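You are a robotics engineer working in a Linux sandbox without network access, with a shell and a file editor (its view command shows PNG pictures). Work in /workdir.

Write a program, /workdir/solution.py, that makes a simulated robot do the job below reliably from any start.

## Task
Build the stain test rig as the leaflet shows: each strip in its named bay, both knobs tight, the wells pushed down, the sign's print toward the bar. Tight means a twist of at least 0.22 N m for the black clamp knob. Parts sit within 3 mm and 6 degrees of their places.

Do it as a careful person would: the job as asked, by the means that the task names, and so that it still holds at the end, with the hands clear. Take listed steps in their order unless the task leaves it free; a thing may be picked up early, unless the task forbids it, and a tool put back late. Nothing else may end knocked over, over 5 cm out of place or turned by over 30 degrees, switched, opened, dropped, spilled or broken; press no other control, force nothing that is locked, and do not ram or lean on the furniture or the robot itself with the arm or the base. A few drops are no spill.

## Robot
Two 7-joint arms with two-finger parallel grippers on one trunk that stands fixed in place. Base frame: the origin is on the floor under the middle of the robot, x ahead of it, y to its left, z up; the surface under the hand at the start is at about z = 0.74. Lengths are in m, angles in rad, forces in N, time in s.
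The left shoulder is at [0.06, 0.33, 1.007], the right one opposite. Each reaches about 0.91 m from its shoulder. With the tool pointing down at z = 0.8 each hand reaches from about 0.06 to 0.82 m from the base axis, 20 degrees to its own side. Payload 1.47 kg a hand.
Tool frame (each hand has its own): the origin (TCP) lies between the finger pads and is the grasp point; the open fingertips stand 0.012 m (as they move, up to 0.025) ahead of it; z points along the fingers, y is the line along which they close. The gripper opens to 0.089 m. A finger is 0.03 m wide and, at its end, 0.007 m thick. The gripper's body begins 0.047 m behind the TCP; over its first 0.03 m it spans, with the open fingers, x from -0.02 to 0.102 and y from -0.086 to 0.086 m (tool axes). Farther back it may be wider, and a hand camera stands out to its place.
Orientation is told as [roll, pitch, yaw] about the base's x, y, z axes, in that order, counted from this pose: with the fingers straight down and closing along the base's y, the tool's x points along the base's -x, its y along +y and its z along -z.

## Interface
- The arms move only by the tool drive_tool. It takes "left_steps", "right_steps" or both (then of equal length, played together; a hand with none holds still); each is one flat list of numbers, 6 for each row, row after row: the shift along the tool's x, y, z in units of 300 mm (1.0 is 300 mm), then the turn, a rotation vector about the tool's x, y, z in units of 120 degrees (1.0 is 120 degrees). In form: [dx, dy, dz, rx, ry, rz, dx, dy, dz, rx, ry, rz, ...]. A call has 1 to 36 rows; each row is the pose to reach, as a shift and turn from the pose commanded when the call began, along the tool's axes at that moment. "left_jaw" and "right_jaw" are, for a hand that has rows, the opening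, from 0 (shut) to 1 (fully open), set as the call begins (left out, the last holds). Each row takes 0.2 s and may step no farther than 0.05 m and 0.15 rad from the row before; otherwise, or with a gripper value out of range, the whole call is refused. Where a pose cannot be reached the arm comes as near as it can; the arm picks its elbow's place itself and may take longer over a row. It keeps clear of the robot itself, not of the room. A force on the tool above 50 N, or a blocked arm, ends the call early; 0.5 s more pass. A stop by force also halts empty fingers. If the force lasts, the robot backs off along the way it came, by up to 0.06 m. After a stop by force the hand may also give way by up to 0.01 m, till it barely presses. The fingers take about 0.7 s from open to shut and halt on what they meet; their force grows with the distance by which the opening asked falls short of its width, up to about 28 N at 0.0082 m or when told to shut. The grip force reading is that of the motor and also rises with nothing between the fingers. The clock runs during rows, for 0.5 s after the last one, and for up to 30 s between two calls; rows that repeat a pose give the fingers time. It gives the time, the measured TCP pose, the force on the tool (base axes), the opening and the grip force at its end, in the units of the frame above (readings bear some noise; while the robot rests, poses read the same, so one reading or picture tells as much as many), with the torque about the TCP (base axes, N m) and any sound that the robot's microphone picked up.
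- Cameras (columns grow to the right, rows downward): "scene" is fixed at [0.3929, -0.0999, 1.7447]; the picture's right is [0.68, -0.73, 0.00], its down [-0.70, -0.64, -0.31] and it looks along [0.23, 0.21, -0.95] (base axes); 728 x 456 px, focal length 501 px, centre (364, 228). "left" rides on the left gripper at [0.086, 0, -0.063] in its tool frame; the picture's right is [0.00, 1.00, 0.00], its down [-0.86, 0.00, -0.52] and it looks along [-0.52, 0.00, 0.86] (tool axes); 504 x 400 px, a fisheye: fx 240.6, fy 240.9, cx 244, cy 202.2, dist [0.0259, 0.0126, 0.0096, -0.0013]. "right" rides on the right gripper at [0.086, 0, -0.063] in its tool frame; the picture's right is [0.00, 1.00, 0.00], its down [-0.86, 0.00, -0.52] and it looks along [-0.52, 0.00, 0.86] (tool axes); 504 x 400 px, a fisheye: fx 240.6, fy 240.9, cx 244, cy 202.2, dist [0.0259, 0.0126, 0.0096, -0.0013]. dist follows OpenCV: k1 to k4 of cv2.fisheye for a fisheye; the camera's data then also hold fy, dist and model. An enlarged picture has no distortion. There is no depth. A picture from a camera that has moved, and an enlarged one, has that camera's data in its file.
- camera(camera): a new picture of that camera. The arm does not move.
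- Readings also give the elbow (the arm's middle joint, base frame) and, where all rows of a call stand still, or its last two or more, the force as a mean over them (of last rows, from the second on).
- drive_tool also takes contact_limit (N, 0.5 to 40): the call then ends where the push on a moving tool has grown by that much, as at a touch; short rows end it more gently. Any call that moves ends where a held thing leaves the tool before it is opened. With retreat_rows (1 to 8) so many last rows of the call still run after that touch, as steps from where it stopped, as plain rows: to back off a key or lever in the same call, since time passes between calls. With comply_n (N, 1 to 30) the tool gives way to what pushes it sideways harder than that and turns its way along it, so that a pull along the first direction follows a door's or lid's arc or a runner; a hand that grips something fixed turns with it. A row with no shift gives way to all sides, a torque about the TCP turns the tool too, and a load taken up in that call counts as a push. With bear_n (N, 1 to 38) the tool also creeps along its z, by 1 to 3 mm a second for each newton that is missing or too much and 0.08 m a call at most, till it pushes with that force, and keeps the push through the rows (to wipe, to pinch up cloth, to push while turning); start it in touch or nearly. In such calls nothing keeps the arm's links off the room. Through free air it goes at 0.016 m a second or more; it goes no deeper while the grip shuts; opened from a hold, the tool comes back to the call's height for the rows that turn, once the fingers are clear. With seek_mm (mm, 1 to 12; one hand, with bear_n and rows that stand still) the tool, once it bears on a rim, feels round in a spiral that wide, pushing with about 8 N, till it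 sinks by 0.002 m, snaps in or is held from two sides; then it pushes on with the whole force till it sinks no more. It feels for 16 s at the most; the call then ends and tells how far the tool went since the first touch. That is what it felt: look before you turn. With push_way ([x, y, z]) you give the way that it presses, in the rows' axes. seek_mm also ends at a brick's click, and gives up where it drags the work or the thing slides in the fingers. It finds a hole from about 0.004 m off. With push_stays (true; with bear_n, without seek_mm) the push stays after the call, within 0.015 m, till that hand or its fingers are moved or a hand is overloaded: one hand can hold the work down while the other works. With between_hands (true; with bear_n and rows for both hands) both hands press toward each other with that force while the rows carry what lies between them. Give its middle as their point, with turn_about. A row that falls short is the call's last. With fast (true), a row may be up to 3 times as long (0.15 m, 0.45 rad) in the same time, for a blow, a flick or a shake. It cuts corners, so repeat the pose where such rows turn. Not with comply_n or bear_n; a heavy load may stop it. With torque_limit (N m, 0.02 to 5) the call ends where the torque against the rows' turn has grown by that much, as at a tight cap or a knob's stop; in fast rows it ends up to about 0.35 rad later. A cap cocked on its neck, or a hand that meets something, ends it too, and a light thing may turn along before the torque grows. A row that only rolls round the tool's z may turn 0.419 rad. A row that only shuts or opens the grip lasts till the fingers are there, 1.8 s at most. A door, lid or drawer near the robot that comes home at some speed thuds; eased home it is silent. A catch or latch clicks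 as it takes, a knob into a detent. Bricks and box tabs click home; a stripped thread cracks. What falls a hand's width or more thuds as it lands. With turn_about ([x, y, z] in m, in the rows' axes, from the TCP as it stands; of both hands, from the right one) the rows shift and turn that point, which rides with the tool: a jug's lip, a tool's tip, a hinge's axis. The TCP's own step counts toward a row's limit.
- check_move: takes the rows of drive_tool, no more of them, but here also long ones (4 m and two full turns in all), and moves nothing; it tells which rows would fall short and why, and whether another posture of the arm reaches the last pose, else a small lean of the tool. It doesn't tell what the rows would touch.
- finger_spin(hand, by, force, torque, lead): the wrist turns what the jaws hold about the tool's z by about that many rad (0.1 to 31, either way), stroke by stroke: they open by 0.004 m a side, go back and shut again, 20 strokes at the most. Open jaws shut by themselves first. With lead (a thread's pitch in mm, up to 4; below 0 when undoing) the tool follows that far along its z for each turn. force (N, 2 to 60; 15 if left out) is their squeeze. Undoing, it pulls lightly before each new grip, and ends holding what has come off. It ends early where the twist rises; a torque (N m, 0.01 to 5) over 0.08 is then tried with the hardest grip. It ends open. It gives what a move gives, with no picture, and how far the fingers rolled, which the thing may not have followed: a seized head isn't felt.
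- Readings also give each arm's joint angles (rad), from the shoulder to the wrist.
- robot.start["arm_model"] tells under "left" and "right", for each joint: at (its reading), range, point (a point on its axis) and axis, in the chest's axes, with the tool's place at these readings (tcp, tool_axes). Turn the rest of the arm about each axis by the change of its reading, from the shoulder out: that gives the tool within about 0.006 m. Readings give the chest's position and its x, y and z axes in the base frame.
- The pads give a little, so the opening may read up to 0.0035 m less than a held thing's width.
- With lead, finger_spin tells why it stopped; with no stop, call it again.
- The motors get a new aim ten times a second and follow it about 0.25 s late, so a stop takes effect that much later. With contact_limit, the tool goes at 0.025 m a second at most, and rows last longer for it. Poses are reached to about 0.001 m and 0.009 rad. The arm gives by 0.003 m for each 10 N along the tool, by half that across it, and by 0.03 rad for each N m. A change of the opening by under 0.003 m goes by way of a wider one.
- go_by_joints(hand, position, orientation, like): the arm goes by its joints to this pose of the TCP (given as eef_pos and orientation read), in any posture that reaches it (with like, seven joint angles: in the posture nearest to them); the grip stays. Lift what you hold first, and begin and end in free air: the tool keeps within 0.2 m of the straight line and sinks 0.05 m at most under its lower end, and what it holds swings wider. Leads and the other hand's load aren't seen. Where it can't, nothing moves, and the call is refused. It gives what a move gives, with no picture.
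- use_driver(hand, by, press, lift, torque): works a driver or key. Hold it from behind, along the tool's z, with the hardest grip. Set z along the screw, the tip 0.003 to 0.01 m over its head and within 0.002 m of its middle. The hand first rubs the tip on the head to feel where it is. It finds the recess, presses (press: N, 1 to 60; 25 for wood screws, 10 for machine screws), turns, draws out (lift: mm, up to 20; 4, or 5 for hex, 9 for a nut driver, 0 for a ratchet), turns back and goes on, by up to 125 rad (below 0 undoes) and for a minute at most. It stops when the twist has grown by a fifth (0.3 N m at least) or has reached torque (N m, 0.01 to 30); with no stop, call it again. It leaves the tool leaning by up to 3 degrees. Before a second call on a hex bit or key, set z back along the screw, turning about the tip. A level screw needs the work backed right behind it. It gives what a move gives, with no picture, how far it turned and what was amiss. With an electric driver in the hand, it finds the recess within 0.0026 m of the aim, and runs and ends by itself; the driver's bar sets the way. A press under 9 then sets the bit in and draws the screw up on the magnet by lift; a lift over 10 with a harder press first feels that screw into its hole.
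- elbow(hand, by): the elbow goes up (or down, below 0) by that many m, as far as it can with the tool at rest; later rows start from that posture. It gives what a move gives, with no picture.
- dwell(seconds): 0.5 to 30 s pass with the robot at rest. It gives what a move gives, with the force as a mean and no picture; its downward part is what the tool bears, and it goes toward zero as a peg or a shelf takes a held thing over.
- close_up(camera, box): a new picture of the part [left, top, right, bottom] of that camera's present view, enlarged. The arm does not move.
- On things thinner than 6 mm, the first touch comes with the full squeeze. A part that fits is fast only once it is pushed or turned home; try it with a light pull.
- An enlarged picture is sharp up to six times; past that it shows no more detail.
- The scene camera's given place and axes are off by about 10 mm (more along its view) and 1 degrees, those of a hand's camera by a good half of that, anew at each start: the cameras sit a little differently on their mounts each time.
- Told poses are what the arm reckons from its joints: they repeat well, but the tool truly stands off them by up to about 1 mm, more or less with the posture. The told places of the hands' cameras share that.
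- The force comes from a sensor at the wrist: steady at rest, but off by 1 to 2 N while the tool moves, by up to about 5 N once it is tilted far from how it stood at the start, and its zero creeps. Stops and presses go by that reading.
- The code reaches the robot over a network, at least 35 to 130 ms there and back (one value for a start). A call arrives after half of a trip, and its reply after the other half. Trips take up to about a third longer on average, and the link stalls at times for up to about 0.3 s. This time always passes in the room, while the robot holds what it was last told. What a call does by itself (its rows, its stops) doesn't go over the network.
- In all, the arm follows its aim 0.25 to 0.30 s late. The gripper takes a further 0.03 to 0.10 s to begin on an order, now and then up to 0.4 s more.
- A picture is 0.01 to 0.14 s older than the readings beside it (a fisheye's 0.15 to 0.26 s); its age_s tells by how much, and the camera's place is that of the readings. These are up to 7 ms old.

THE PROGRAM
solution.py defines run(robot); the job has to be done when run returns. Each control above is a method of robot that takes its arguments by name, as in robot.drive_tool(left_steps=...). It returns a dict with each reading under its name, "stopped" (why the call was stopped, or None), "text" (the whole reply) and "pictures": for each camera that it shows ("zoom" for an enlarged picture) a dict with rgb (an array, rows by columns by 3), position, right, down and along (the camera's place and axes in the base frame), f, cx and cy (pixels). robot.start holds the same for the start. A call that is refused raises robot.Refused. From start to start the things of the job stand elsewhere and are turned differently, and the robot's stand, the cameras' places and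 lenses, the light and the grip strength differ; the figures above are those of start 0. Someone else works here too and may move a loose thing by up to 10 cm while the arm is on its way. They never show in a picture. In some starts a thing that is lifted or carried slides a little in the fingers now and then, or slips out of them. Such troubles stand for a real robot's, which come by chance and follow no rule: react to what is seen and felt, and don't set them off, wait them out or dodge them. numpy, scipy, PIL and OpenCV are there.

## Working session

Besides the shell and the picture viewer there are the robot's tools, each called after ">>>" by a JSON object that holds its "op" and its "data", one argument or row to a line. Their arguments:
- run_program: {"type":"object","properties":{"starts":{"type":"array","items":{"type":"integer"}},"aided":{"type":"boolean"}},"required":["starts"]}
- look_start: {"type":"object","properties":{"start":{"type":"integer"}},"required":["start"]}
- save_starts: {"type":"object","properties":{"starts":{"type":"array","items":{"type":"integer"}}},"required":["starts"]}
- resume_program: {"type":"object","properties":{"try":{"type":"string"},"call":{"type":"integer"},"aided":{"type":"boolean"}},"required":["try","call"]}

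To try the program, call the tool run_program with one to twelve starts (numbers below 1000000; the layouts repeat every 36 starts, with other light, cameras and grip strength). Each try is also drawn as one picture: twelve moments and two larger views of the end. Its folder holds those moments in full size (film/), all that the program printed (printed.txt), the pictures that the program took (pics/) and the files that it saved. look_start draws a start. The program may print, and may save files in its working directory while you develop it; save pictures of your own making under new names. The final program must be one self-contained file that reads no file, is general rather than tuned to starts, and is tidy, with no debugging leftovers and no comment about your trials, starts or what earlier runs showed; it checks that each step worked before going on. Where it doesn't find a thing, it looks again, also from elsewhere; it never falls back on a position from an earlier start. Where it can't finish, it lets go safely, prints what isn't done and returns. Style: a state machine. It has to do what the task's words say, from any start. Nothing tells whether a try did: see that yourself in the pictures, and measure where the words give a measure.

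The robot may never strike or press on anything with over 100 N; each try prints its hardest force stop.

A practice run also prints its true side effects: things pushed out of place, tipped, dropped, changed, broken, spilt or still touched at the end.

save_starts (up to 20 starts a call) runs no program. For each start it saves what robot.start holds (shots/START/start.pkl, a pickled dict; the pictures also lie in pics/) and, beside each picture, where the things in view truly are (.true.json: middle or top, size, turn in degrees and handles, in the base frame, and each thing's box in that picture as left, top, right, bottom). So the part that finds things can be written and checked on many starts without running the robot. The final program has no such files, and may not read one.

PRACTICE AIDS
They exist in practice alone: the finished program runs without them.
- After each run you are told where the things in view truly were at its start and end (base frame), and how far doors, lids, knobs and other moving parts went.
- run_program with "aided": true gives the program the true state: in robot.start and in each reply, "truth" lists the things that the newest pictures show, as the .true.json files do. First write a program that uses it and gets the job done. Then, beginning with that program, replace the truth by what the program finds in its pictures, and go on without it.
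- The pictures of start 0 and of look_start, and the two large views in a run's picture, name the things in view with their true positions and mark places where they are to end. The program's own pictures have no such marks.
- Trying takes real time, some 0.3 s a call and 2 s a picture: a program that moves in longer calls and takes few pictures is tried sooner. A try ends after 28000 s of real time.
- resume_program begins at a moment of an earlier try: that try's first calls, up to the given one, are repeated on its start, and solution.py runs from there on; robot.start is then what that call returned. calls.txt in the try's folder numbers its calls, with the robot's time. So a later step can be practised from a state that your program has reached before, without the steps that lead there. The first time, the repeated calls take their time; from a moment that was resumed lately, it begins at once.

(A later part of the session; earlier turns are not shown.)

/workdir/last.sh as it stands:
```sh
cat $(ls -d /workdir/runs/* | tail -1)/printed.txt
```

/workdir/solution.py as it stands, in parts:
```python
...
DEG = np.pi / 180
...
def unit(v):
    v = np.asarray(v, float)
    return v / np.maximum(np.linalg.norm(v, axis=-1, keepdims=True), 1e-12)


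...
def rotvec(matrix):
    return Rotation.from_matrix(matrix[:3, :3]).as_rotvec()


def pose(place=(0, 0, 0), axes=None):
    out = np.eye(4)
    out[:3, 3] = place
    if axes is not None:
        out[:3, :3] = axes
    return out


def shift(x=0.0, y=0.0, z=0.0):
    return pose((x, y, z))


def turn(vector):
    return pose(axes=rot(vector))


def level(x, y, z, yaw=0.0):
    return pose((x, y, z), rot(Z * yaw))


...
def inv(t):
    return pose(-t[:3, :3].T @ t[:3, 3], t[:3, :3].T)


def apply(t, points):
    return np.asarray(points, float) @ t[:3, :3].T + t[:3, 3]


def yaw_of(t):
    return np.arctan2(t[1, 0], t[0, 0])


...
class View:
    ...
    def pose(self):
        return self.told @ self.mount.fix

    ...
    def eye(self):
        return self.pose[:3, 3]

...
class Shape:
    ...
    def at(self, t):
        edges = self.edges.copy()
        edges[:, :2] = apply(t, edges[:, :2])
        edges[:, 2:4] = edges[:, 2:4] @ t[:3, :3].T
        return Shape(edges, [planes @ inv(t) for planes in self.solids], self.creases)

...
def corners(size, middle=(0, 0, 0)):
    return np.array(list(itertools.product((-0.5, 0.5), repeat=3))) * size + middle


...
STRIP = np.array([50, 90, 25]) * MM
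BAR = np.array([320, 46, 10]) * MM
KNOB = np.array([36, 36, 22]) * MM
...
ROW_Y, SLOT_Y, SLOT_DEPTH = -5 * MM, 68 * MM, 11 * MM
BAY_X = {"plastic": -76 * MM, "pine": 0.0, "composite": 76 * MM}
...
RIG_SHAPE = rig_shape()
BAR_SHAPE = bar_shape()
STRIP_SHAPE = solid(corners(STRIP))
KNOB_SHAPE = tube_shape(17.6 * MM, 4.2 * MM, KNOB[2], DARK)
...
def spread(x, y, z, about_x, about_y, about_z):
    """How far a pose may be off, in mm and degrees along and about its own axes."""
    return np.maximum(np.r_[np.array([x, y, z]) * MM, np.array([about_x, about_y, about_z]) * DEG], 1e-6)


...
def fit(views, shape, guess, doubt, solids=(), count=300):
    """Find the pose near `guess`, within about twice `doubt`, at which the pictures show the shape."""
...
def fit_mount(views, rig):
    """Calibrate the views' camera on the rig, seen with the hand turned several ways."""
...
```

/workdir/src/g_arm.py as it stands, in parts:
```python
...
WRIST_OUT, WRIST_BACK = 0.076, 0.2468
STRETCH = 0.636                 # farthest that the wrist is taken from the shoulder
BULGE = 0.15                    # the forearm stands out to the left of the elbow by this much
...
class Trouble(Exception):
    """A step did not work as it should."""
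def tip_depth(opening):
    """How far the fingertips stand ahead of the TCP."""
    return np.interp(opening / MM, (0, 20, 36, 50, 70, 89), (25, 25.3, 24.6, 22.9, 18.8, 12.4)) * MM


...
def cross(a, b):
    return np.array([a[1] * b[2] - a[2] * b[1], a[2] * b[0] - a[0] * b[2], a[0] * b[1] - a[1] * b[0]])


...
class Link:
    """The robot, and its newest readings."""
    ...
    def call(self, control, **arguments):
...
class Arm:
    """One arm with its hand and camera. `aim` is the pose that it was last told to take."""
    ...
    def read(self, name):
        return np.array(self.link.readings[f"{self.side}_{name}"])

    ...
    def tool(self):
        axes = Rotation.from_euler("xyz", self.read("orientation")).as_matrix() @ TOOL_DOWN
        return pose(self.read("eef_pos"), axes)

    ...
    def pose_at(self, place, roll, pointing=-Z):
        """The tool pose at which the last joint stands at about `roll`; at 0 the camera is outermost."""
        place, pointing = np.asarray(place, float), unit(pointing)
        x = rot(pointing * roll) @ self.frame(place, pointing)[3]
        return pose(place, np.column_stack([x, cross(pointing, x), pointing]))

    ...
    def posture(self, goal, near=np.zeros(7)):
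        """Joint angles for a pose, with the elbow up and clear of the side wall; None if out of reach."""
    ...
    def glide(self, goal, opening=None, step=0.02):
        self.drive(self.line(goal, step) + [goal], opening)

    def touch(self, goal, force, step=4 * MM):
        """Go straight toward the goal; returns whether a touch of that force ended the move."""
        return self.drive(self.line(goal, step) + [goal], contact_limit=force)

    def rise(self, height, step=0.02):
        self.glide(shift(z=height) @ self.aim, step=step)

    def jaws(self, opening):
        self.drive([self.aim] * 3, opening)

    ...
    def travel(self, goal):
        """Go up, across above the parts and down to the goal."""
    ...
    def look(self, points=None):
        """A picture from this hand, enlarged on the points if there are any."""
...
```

View /workdir/view/a.png

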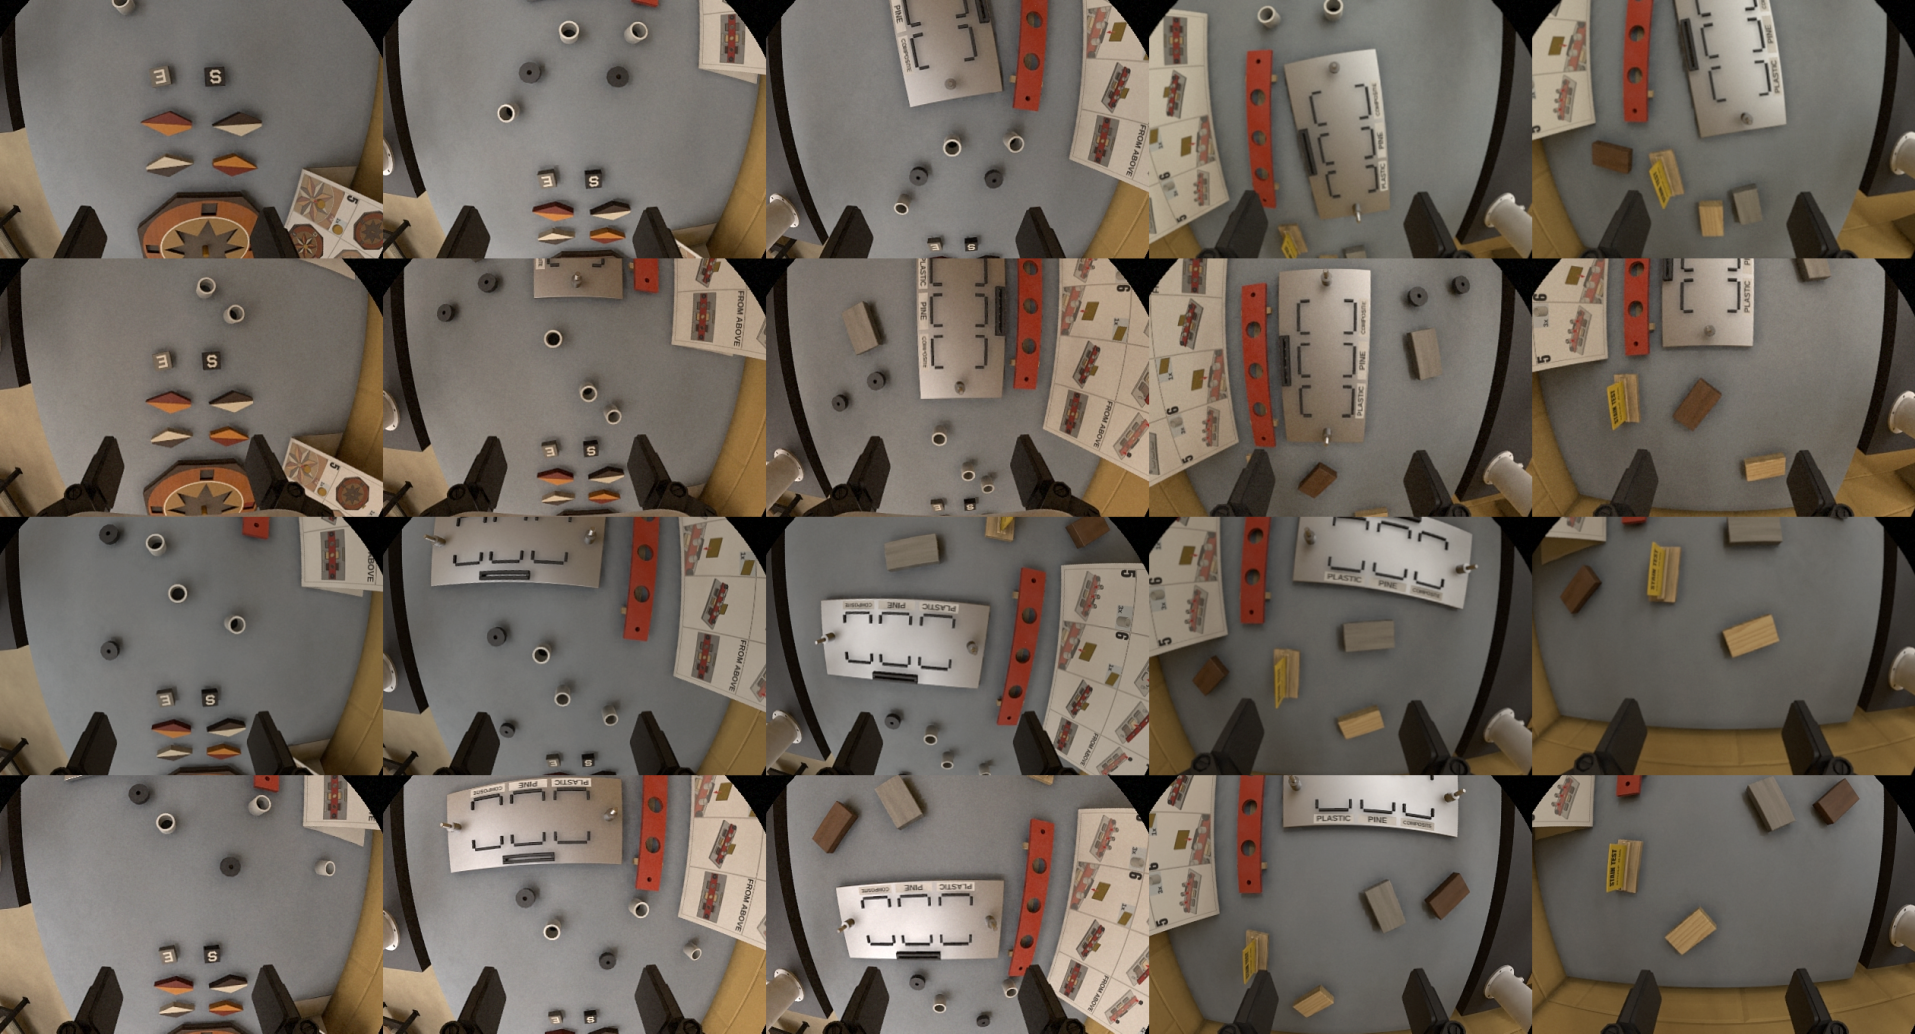

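View /workdir/view/b.png

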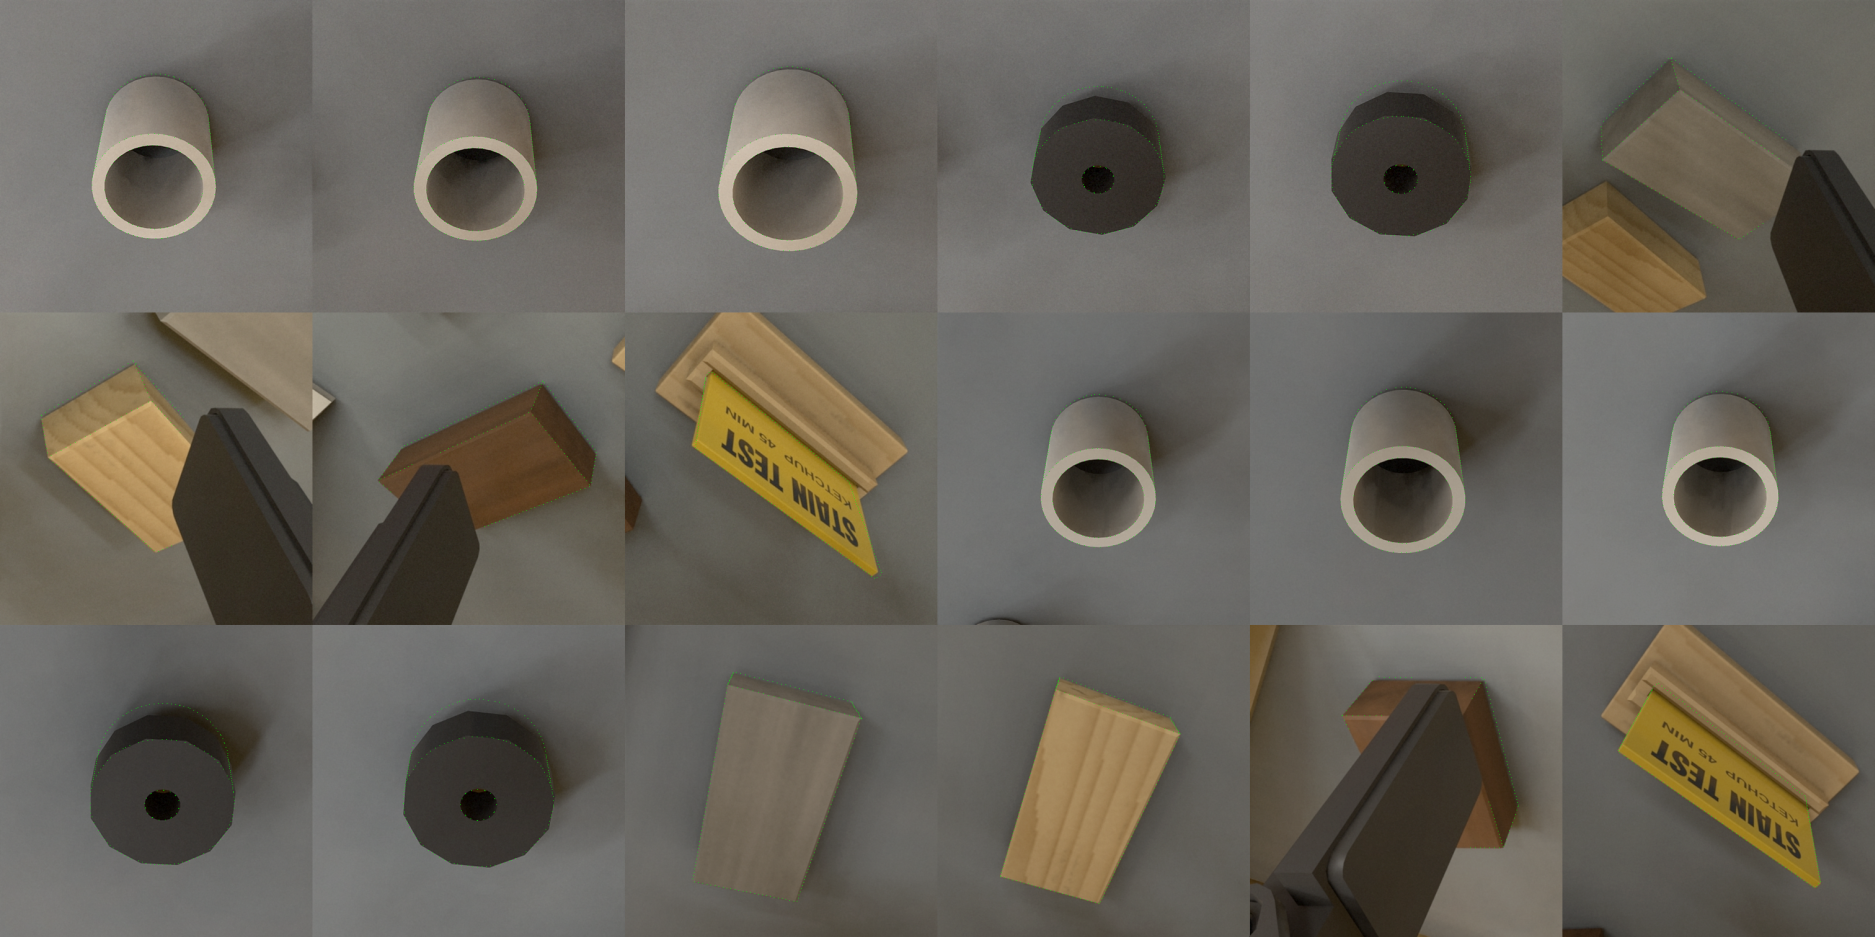

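```bash
cd /workdir; cat > dev/xlib.py <<'E'
import pickle,time
np.set_printoptions(precision=4,suppress=True,linewidth=200)
class Room:
    wall_y=0.52
    def tall_points(s): return None
    def gap(s,*a): return 1
class Exp:
    def __init__(s,robot,start=None):
        s.link=Link(robot); s.room=Room(); s.log=[]
        if start is not None:
            s0=pickle.load(open(f'/workdir/shots/{start}/start.pkl','rb')); now=dict(s.link.readings); s.link.readings=dict(s0)
        s.arms={h:Arm(s.link,h,s.room) for h in('left','right')}
        if start is not None:
            s.link.readings.update(now); s.link.call('dwell',seconds=0.5)
            for a in s.arms.values(): a.aim=a.tool
    def snap(s,a,tag,pts=None):
        v=a.look(pts); s.log.append((tag,a.side,dict(v.__dict__,mount=None),a.tool)); return v
    def true(s,n): return [level(*t['centre'],t['yaw']*DEG) for t in s.link.readings['truth'] if n in t['name']]
    def tr(s,n): print('   true',[(t['centre'],t['yaw'],t['tilt']) for t in s.link.readings['truth'] if n in t['name']])
    def show(s,a,tag):
        ex=[l for l in s.link.readings['text'].split('\n') if not l.startswith(('left','right','chest','clock','stopped in','taken')) and 'times;' not in l]
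        print(tag,'t',s.link.readings['clock'],a.tool[:3,3],'e',((a.tool-a.aim)[:3,3]*1e3).round(1),'F',a.read('wrist_force'),'M',a.read('wrist_torque'),'w',a.opening,a.read('grip_force'),*ex)
    def park(s,a): a.travel(a.pose_at([0.33,0.30,1.02] if a.side=='left' else [0.30,-0.5,1.02],1.2 if a.side=='left' else -1.2))
    def calib(s,a,rig):
        vs=[]
        for roll in (-2.1,0,2.1):
            a.travel(a.pose_at(rig[:3,3]+Z*0.14,roll)); vs.append(s.snap(a,'calib'))
        a.travel(a.pose_at(rig[:3,3]+Z*0.14-0.12*unit((rig[:3,3]-a.shoulder)*(1,1,0)),2.1)); vs.append(s.snap(a,'calib'))
        f=fit_mount(vs,rig); print(a.side,f.support,f.pose[:3,3],yaw_of(f.pose)/DEG); return f.pose
    def grasp(s,a,T,size,axis,low,target,sym):
        for sg in (1,-1):
          for S in sym:
            y=unit(T[:3,:3]@axis*sg*(1,1,0)); w=abs(size@axis)
            G=pose(T[:3,3]+Z*(-size[2]/2+low+tip_depth(w)),np.column_stack([cross(y,-Z),y,-Z]))
            if a.posture(G) is not None and a.posture(target@S@inv(T)@G) is not None: return G,S,w
        raise Trouble('no grasp')
    def pick(s,a,T,size,shape,axis,low,target,sym,lean=0.2):
        G,S,w=s.grasp(a,T,size,axis,low,target,sym)
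        a.travel(shift(z=0.08)@G@shift(y=0.05 if lean>1 else 0)); a.jaws(0.089)
        f=fit([s.snap(a,'pre',apply(T,corners(size+.01)))],shape,T,spread(3,3,.5,lean,.2,3))
        G=f.pose@inv(T)@G
        a.glide(shift(z=0.045)@G,w+0.012); a.touch(G,5); s.show(a,'down'); a.jaws(0); s.show(a,'shut')
        held=inv(a.tool)@f.pose; held[1,3]=0
        a.rise(0.09); s.show(a,'up')
        return held,S
    def aimat(s,a,held,size,shape,rig,local,hover):
        a.travel(shift(z=0.07)@rig@local@inv(held)); a.glide(shift(z=hover)@rig@local@inv(held))
        v=s.snap(a,'wide'); z=s.snap(a,'held',np.vstack([apply(a.tool@held,corners(size)),apply(rig@local,corners(size))]))
        h=fit([z],shape,a.tool@held,spread(1,.5,1,.5,1.5,.5)); d=inv(a.tool@held)@h.pose
        r=fit([v],RIG_SHAPE,rig,spread(1.5,1.5,.7,.25,.25,.7),shape.at(h.pose).solids+s.placed,800); e=inv(rig)@r.pose
        print('  held',(d[:3,3]*1e3).round(1),(rotvec(d)/DEG).round(1),round(h.support,2),'rig',(e[:3,3]*1e3).round(1),(rotvec(e)/DEG).round(2),round(r.support,2),round(r.seen,2))
        return r.pose@local,inv(a.tool)@h.pose
    def dump(s): pickle.dump(dict(log=s.log,truth=s.link.readings.get('truth'),fix={h:a.mount.fix for h,a in s.arms.items()}),open('log.pkl','wb'))
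E
cat > dev/x4.py <<'E'
def run(robot):
  e=Exp(robot); e.placed=[]
  try:
    L,R=e.arms['left'],e.arms['right']; T0={n:e.true(n) for n in ('rig base','plastic','pine test','composite','clamp bar','knob','well','sign')}
    rig=T0['rig base'][0]; rig[2,3]=.755
    e.park(R); rig=e.calib(L,rig); two=[np.eye(4),turn(Z*np.pi)]
    for n,k in (('plastic','plastic'),('pine test','pine'),('composite','composite')):
        T=T0[n][0]; T[2,3]=.7525; loc=shift(BAY_X[k],ROW_Y,.0125)
        held,S=e.pick(L,T,STRIP,STRIP_SHAPE,X,.008,rig@loc,two)
        tgt,h=e.aimat(L,held,STRIP,STRIP_SHAPE,rig,loc@S,0.03); G=tgt@inv(held)
        L.glide(shift(z=.012)@G); e.show(L,'pre'); t=L.touch(shift(z=-.003)@G,4); e.show(L,'in %s %.1f'%(t,(L.tool-G)[2,3]*1e3))
        L.jaws(.058); L.rise(.06); e.tr(n); e.placed+=STRIP_SHAPE.at(rig@loc).solids
    e.park(L); rig=e.calib(R,rig)
    loc=shift(0,ROW_Y,.030)
    held,S=e.pick(R,T0['clamp bar'][0],BAR,BAR_SHAPE,Y,.0015,rig@loc,two)
    tgt,h=e.aimat(R,held,BAR,BAR_SHAPE,rig,loc@S,0.04); G=tgt@inv(h)
    R.glide(shift(z=.031)@G); e.show(R,'pre'); t=R.touch(shift(z=-.003)@G,4); e.show(R,'in %s %.1f'%(t,(R.tool-G)[2,3]*1e3))
    R.jaws(.056); R.rise(.06); e.tr('clamp bar'); e.placed+=BAR_SHAPE.at(rig@loc).solids
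    for x in (.14,-.14):
        R.travel(R.pose_at(apply(rig,(x*.8,0,.12)),1.1)); e.snap(R,'barwide'); e.snap(R,'bar',apply(rig,corners((.1,.05,.02),(x*.8,ROW_Y,.035))))
    loc=shift(.14,ROW_Y,.035+.011); T=T0['knob'][1]
    held,S=e.pick(R,T,KNOB,KNOB_SHAPE,X,.005,rig@loc,[pose(axes=rig[:3,:3].T@T[:3,:3])])
    tgt,h=e.aimat(R,held,KNOB,KNOB_SHAPE,rig,loc@S,0.035); G=tgt@inv(held)
    R.glide(shift(z=.021)@G); e.show(R,'pre'); t=R.touch(G,4); e.show(R,'in %s %.1f'%(t,(R.tool-G)[2,3]*1e3)); print(G,rig,L.mount.fix,R.mount.fix)
    for i in range(5):
        e.link.call('finger_spin',hand='right',by=6.3 if i==0 else 31,lead=1.25,torque=0.4); e.show(R,'spin'); e.tr('knob')
        e.snap(R,'spun',apply(tgt,corners((.05,.05,.06))))
  except Trouble as t: print('TROUBLE',t)
  e.dump()
E
sed -i 's/^STRETCH = 0.636/STRETCH = 0.643/' src/g_arm.py; cat src/[a-g]_*.py dev/xlib.py dev/x4.py | sed 's/^STRETCH = 0.643/STRETCH = 0.6485/' > solution.py
```

```text
(no output)
```

>>> {"op": "run_program", "data": {
  "starts": [2],
  "aided": true
}}

```text
start 2: the program ran to its end; ended at 200 s after 132 calls; force stops 0; side effects: rig knob2 on the floor; picture: runs/007_start2/film.png
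truly, at the start (base frame, m): test rig base middle [0.518, -0.085, 0.773], turned -92.0 degrees; plastic test strip middle [0.467, 0.178, 0.752], turned 139.0 degrees; pine test strip middle [0.609, 0.345, 0.752], turned -76.0 degrees; composite test strip middle [0.643, 0.173, 0.752], turned -94.0 degrees; red clamp bar middle [0.74, -0.121, 0.757], turned -85.0 degrees; white stain well middle [0.752, -0.388, 0.758], turned -113.0 degrees; white stain well middle [0.697, -0.435, 0.758], turned 95.0 degrees; white stain well middle [0.513, -0.38, 0.758], turned -48.0 degrees; yellow test sign middle [0.776, 0.183, 0.782], turned -69.0 degrees; black clamp knob middle [0.585, -0.475, 0.751], turned -138.0 degrees; black clamp knob middle [0.616, -0.311, 0.751], turned 32.0 degrees; pine bar rest middle [0.74, -0.121, 0.746], turned -85.0 degrees; leaflet middle [0.909, -0.158, 0.873], turned -87.0 degrees; east letter tile middle [0.543, -0.58, 0.75], turned -170.0 degrees; south letter tile middle [0.633, -0.58, 0.75], turned 5.0 degrees
truly, at the end (base frame, m): test rig base middle [0.518, -0.085, 0.773], turned -92.0 degrees; plastic test strip middle [0.514, -0.009, 0.767], turned -92.0 degrees; pine test strip middle [0.512, -0.086, 0.767], turned -92.0 degrees; composite test strip middle [0.511, -0.162, 0.767], turned -92.0 degrees; red clamp bar middle [0.569, -0.091, 0.78], turned -91.0 degrees; white stain well middle [0.752, -0.388, 0.758], turned -113.0 degrees; white stain well middle [0.697, -0.435, 0.758], turned 95.0 degrees; white stain well middle [0.513, -0.38, 0.758], turned -48.0 degrees; yellow test sign middle [0.776, 0.183, 0.782], turned -69.0 degrees; black clamp knob middle [0.585, -0.475, 0.751], turned -138.0 degrees; black clamp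 knob middle [0.407, 0.471, 0.018], turned 24.0 degrees; pine bar rest middle [0.74, -0.121, 0.746], turned -85.0 degrees; east letter tile middle [0.543, -0.58, 0.75], turned -170.0 degrees; south letter tile middle [0.633, -0.58, 0.75], turned 5.0 degrees; leaflet middle [0.909, -0.158, 0.873], turned -87.0 degrees; orange compass point middle [0.551, -0.66, 0.75], turned 86.0 degrees
 -94.0, 90)]
down t 159.8 [ 0.6205 -0.3109  0.7693] e [ 0.4 -0.3 -0.4] F [-0.1 -0.1 -0.3] M [ 0.01 -0.02 -0.01] w 0.0489 0.0
shut t 161.2 [ 0.6205 -0.3109  0.7696] e [ 0.4 -0.3 -0.1] F [-0.1  0.4  0. ] M [-0.07  0.    0.  ] w 0.036 27.6
up t 163.0 [ 0.6196 -0.3106  0.8598] e [-0.5  0.   0.1] F [ 0.3  0.  -0.5] M [ 0.01  0.04 -0.01] w 0.036 27.5
  held [-0.8  0.6 -2.1] [-0.   0.1  0. ] 0.12 rig [-0.5  0.7 -0.1] [-0.01 -0.    0.11] 0.13 0.29
pre t 167.8 [ 0.5143 -0.2271  0.8522] e [ 4.4 -1.  11.6] F [-2.3 -3.9 17.5] M [ 0.27 -0.15  0.04] w 0.036 27.9
in True 32.8 t 168.8 [ 0.5157 -0.2275  0.8524] e [ 5.8 -1.4  0. ] F [-0.3 -0.5  0.2] M [ 0.05 -0.02 -0.01] w 0.036 27.7
[[-0.5316  0.847   0.0017  0.5099]
 [ 0.847   0.5316  0.0014 -0.2261]
 [ 0.0003  0.0022 -1.      0.8196]
 [ 0.      0.      0.      1.    ]] [[-0.03    0.9996  0.0012  0.5179]
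 [-0.9996 -0.03    0.0009 -0.0863]
 [ 0.0009 -0.0011  1.      0.755 ]
 [ 0.      0.      0.      1.    ]] [[ 1.     -0.0038 -0.0015  0.0053]
 [ 0.0038  1.     -0.0054 -0.0032]
 [ 0.0016  0.0054  1.      0.0116]
 [ 0.      0.      0.      1.    ]] [[1. 0. 0. 0.]
 [0. 1. 0. 0.]
 [0. 0. 1. 0.]
 [0. 0. 0. 1.]]
spin t 190.9 [ 0.5167 -0.2288  0.8444] e [ 6.8 -2.7 -8. ] F [ 0.1 -0.2 -0.3] M [0.04 0.   0.  ] w 0.0 22.8 heard: thud, thud fingers rolled: 4.712 strokes: 2 stopped: the grip shut on nothing
   true [([0.585, -0.475, 0.751], -138.0, 0), ([0.407, 0.471, 0.018], 24.0, 90)]
spin t 193.1 [ 0.5167 -0.2288  0.8444] e [ 6.8 -2.7 -8. ] F [-0.1 -0.3 -0.4] M [ 0.04 -0.02 -0.01] w 0.0 22.4 fingers rolled: 0.0 strokes: 0 stopped: the jaws are shut, and hold nothing
   true [([0.585, -0.475, 0.751], -138.0, 0), ([0.407, 0.471, 0.018], 24.0, 90)]
spin t 195.2 [ 0.5167 -0.2288  0.8444] e [ 6.8 -2.7 -8. ] F [-0.2 -0.4 -0.3] M [ 0.06 -0.03  0.  ] w 0.0 22.6 fingers rolled: 0.0 strokes: 0 stopped: the jaws are shut, and hold nothing
   true [([0.585, -0.475, 0.751], -138.0, 0), ([0.407, 0.471, 0.018], 24.0, 90)]
spin t 197.4 [ 0.5167 -0.2288  0.8444] e [ 6.8 -2.7 -8. ] F [ 0.  -0.5 -0.4] M [ 0.08 -0.01  0.  ] w 0.0 22.1 fingers rolled: 0.0 strokes: 0 stopped: the jaws are shut, and hold nothing
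   true [([0.585, -0.475, 0.751], -138.0, 0), ([0.407, 0.471, 0.018], 24.0, 90)]
spin t 199.6 [ 0.5167 -0.2288  0.8444] e [ 6.8 -2.7 -8. ] F [-0.4 -0.2 -0.3] M [ 0.02 -0.07  0.  ] w 0.0 22.3 fingers rolled: 0.0 strokes: 0 stopped: the jaws are shut, and hold nothing
   true [([0.585, -0.475, 0.751], -138.0, 0), ([0.407, 0.471, 0.018], 24.0, 90)]
```

```bash
cd /workdir; ./last.sh | head -42 | cut -c1-220
```

```text
left 0.9190826482042406 [ 0.5179 -0.0863  0.755 ] -91.71689206024983
down t 33.1 [0.4661 0.1765 0.77  ] e [-0.3  0.  -0.1] F [-0.1  0.   0.2] M [-0.01 -0.02  0.  ] w 0.062 0.1
shut t 34.7 [0.4661 0.1765 0.7702] e [-0.3  0.   0.1] F [ 0.  -0.1  0.2] M [ 0.   -0.02 -0.01] w 0.05 27.4
up t 36.5 [0.4662 0.1765 0.8601] e [-0.2  0.   0. ] F [-0.1 -0.1 -0.6] M [ 0.   -0.01 -0.01] w 0.05 27.6
  held [ 1.  -1.  -0.4] [ 0.6 -0.4  0.2] 0.81 rig [ 0.  -0.2 -0.4] [ 0.23 -0.14  0.04] 0.79 0.74
pre t 43.6 [ 0.5149 -0.0096  0.7976] e [-0.   0.5  0.2] F [-0.1  0.1 -0.6] M [-0.01 -0.02  0.  ] w 0.05 27.8
in True 0.1 t 45.2 [ 0.5156 -0.0101  0.7855] e [ 0.7 -0.   0. ] F [-0.1  0.   0.4] M [0.01 0.   0.  ] w 0.05 27.4
   true [([0.514, -0.009, 0.767], -92.0, 0)]
down t 57.8 [0.6095 0.344  0.7699] e [ 0.2 -0.3 -0.3] F [ 0.  -0.2  0.4] M [0.02 0.   0.  ] w 0.062 0.0
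shut t 59.2 [0.6095 0.3439 0.7702] e [ 0.2 -0.4 -0. ] F [-0.1 -0.2  0.4] M [ 0.01 -0.02 -0.01] w 0.05 27.4
up t 61.0 [0.6093 0.3437 0.8606] e [-0.  -0.6  0.4] F [ 0.  -0.1 -0.6] M [ 0.02 -0.02 -0.01] w 0.05 28.0
  held [ 1.  -0.6 -0. ] [-0.4 -0.1 -0.5] 0.78 rig [ 0.3 -0.5  0.2] [-0.01 -0.14  0.09] 0.76 0.68
pre t 66.0 [ 0.5126 -0.0858  0.7977] e [ 0.1  0.5 -0.3] F [ 0.   0.  -0.5] M [0. 0. 0.] w 0.05 27.2
in True -0.6 t 67.6 [ 0.5127 -0.0858  0.7854] e [0.2 0.5 0. ] F [ 0.2 -0.2  0.3] M [ 0.02 -0.05 -0.01] w 0.05 27.6
   true [([0.513, -0.086, 0.767], -92.0, 0)]
down t 80.3 [0.6434 0.1717 0.77  ] e [-0.1  0.3 -0. ] F [0.  0.1 0.2] M [0.   0.   0.01] w 0.062 0.1
shut t 81.9 [0.6434 0.1715 0.7703] e [-0.1  0.1  0.3] F [-0.1  0.   0.2] M [-0.02 -0.01 -0.01] w 0.05 27.3
up t 83.7 [0.6439 0.1711 0.8594] e [ 0.4 -0.3 -0.6] F [ 0.1 -0.2 -1.1] M [ 0.02  0.01 -0.01] w 0.05 27.7
  held [ 0.8 -0.6  0.4] [-0.4 -0.3  0.2] 0.9 rig [-0.3 -0.2  0.4] [-0.22 -0.01  0.08] 0.76 0.48
pre t 89.0 [ 0.5103 -0.1619  0.7985] e [-0.2 -0.1 -0.2] F [-0.4 -0.1 -1.1] M [ 0.01 -0.06 -0.01] w 0.05 27.9
in False -1.2 t 90.6 [ 0.5106 -0.1619  0.7855] e [ 0.1 -0.1  1.8] F [ 0.2 -0.2  1.6] M [ 0.05 -0.05  0.01] w 0.05 27.8
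   true [([0.511, -0.162, 0.767], -92.0, 0)]
right 0.0 [ 0.5179 -0.0863  0.755 ] -91.71689206024983
down t 126.5 [ 0.7429 -0.1245  0.7768] e [-0.3  0.2 -0.3] F [ 0.   0.2 -0.1] M [-0.03 -0.01  0.01] w 0.058 0.1
shut t 127.9 [ 0.743  -0.1244  0.777 ] e [-0.2  0.3 -0.1] F [ 0.6 -0.1 -0.2] M [0.07 0.03 0.01] w 0.0461 27.8
up t 129.7 [ 0.743  -0.1248  0.8674] e [-0.2 -0.1  0.3] F [-0.2  0.  -3.5] M [-0.02 -0.03  0.  ] w 0.0461 27.7
  held [0.1 0.  0.7] [ 0.1 -2.3  0.9] 0.37 rig [0.8 4.3 0.7] [ 0.1  0.  -0.4] 0.33 0.21
pre t 135.5 [ 0.5172 -0.0876  0.8359] e [ 0.1 -0.2  0.1] F [ 0.   0.1 -3.7] M [-0.03  0.    0.01] w 0.0461 27.6
in True 25.9 t 136.8 [ 0.5177 -0.0876  0.8307] e [ 0.6 -0.2  0. ] F [-0.1 -0.1 -2.1] M [-0.16  0.04 -0.05] w 0.0461 28.2
   true [([0.534, -0.087, 0.803], -94.0, 90)]
down t 159.8 [ 0.6205 -0.3109  0.7693] e [ 0.4 -0.3 -0.4] F [-0.1 -0.1 -0.3] M [ 0.01 -0.02 -0.01] w 0.0489 0.0
shut t 161.2 [ 0.6205 -0.3109  0.7696] e [ 0.4 -0.3 -0.1] F [-0.1  0.4  0. ] M [-0.07  0.    0.  ] w 0.036 27.6
up t 163.0 [ 0.6196 -0.3106  0.8598] e [-0.5  0.   0.1] F [ 0.3  0.  -0.5] M [ 0.01  0.04 -0.01] w 0.036 27.5
  held [-0.8  0.6 -2.1] [-0.   0.1  0. ] 0.12 rig [-0.5  0.7 -0.1] [-0.01 -0.    0.11] 0.13 0.29
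pre t 167.8 [ 0.5143 -0.2271  0.8522] e [ 4.4 -1.  11.6] F [-2.3 -3.9 17.5] M [ 0.27 -0.15  0.04] w 0.036 27.9
in True 32.8 t 168.8 [ 0.5157 -0.2275  0.8524] e [ 5.8 -1.4  0. ] F [-0.3 -0.5  0.2] M [ 0.05 -0.02 -0.01] w 0.036 27.7
[[-0.5316  0.847   0.0017  0.5099]
 [ 0.847   0.5316  0.0014 -0.2261]
 [ 0.0003  0.0022 -1.      0.8196]
 [ 0.      0.      0.      1.    ]] [[-0.03    0.9996  0.0012  0.5179]
 [-0.9996 -0.03    0.0009 -0.0863]
 [ 0.0009 -0.0011  1.      0.755 ]
```

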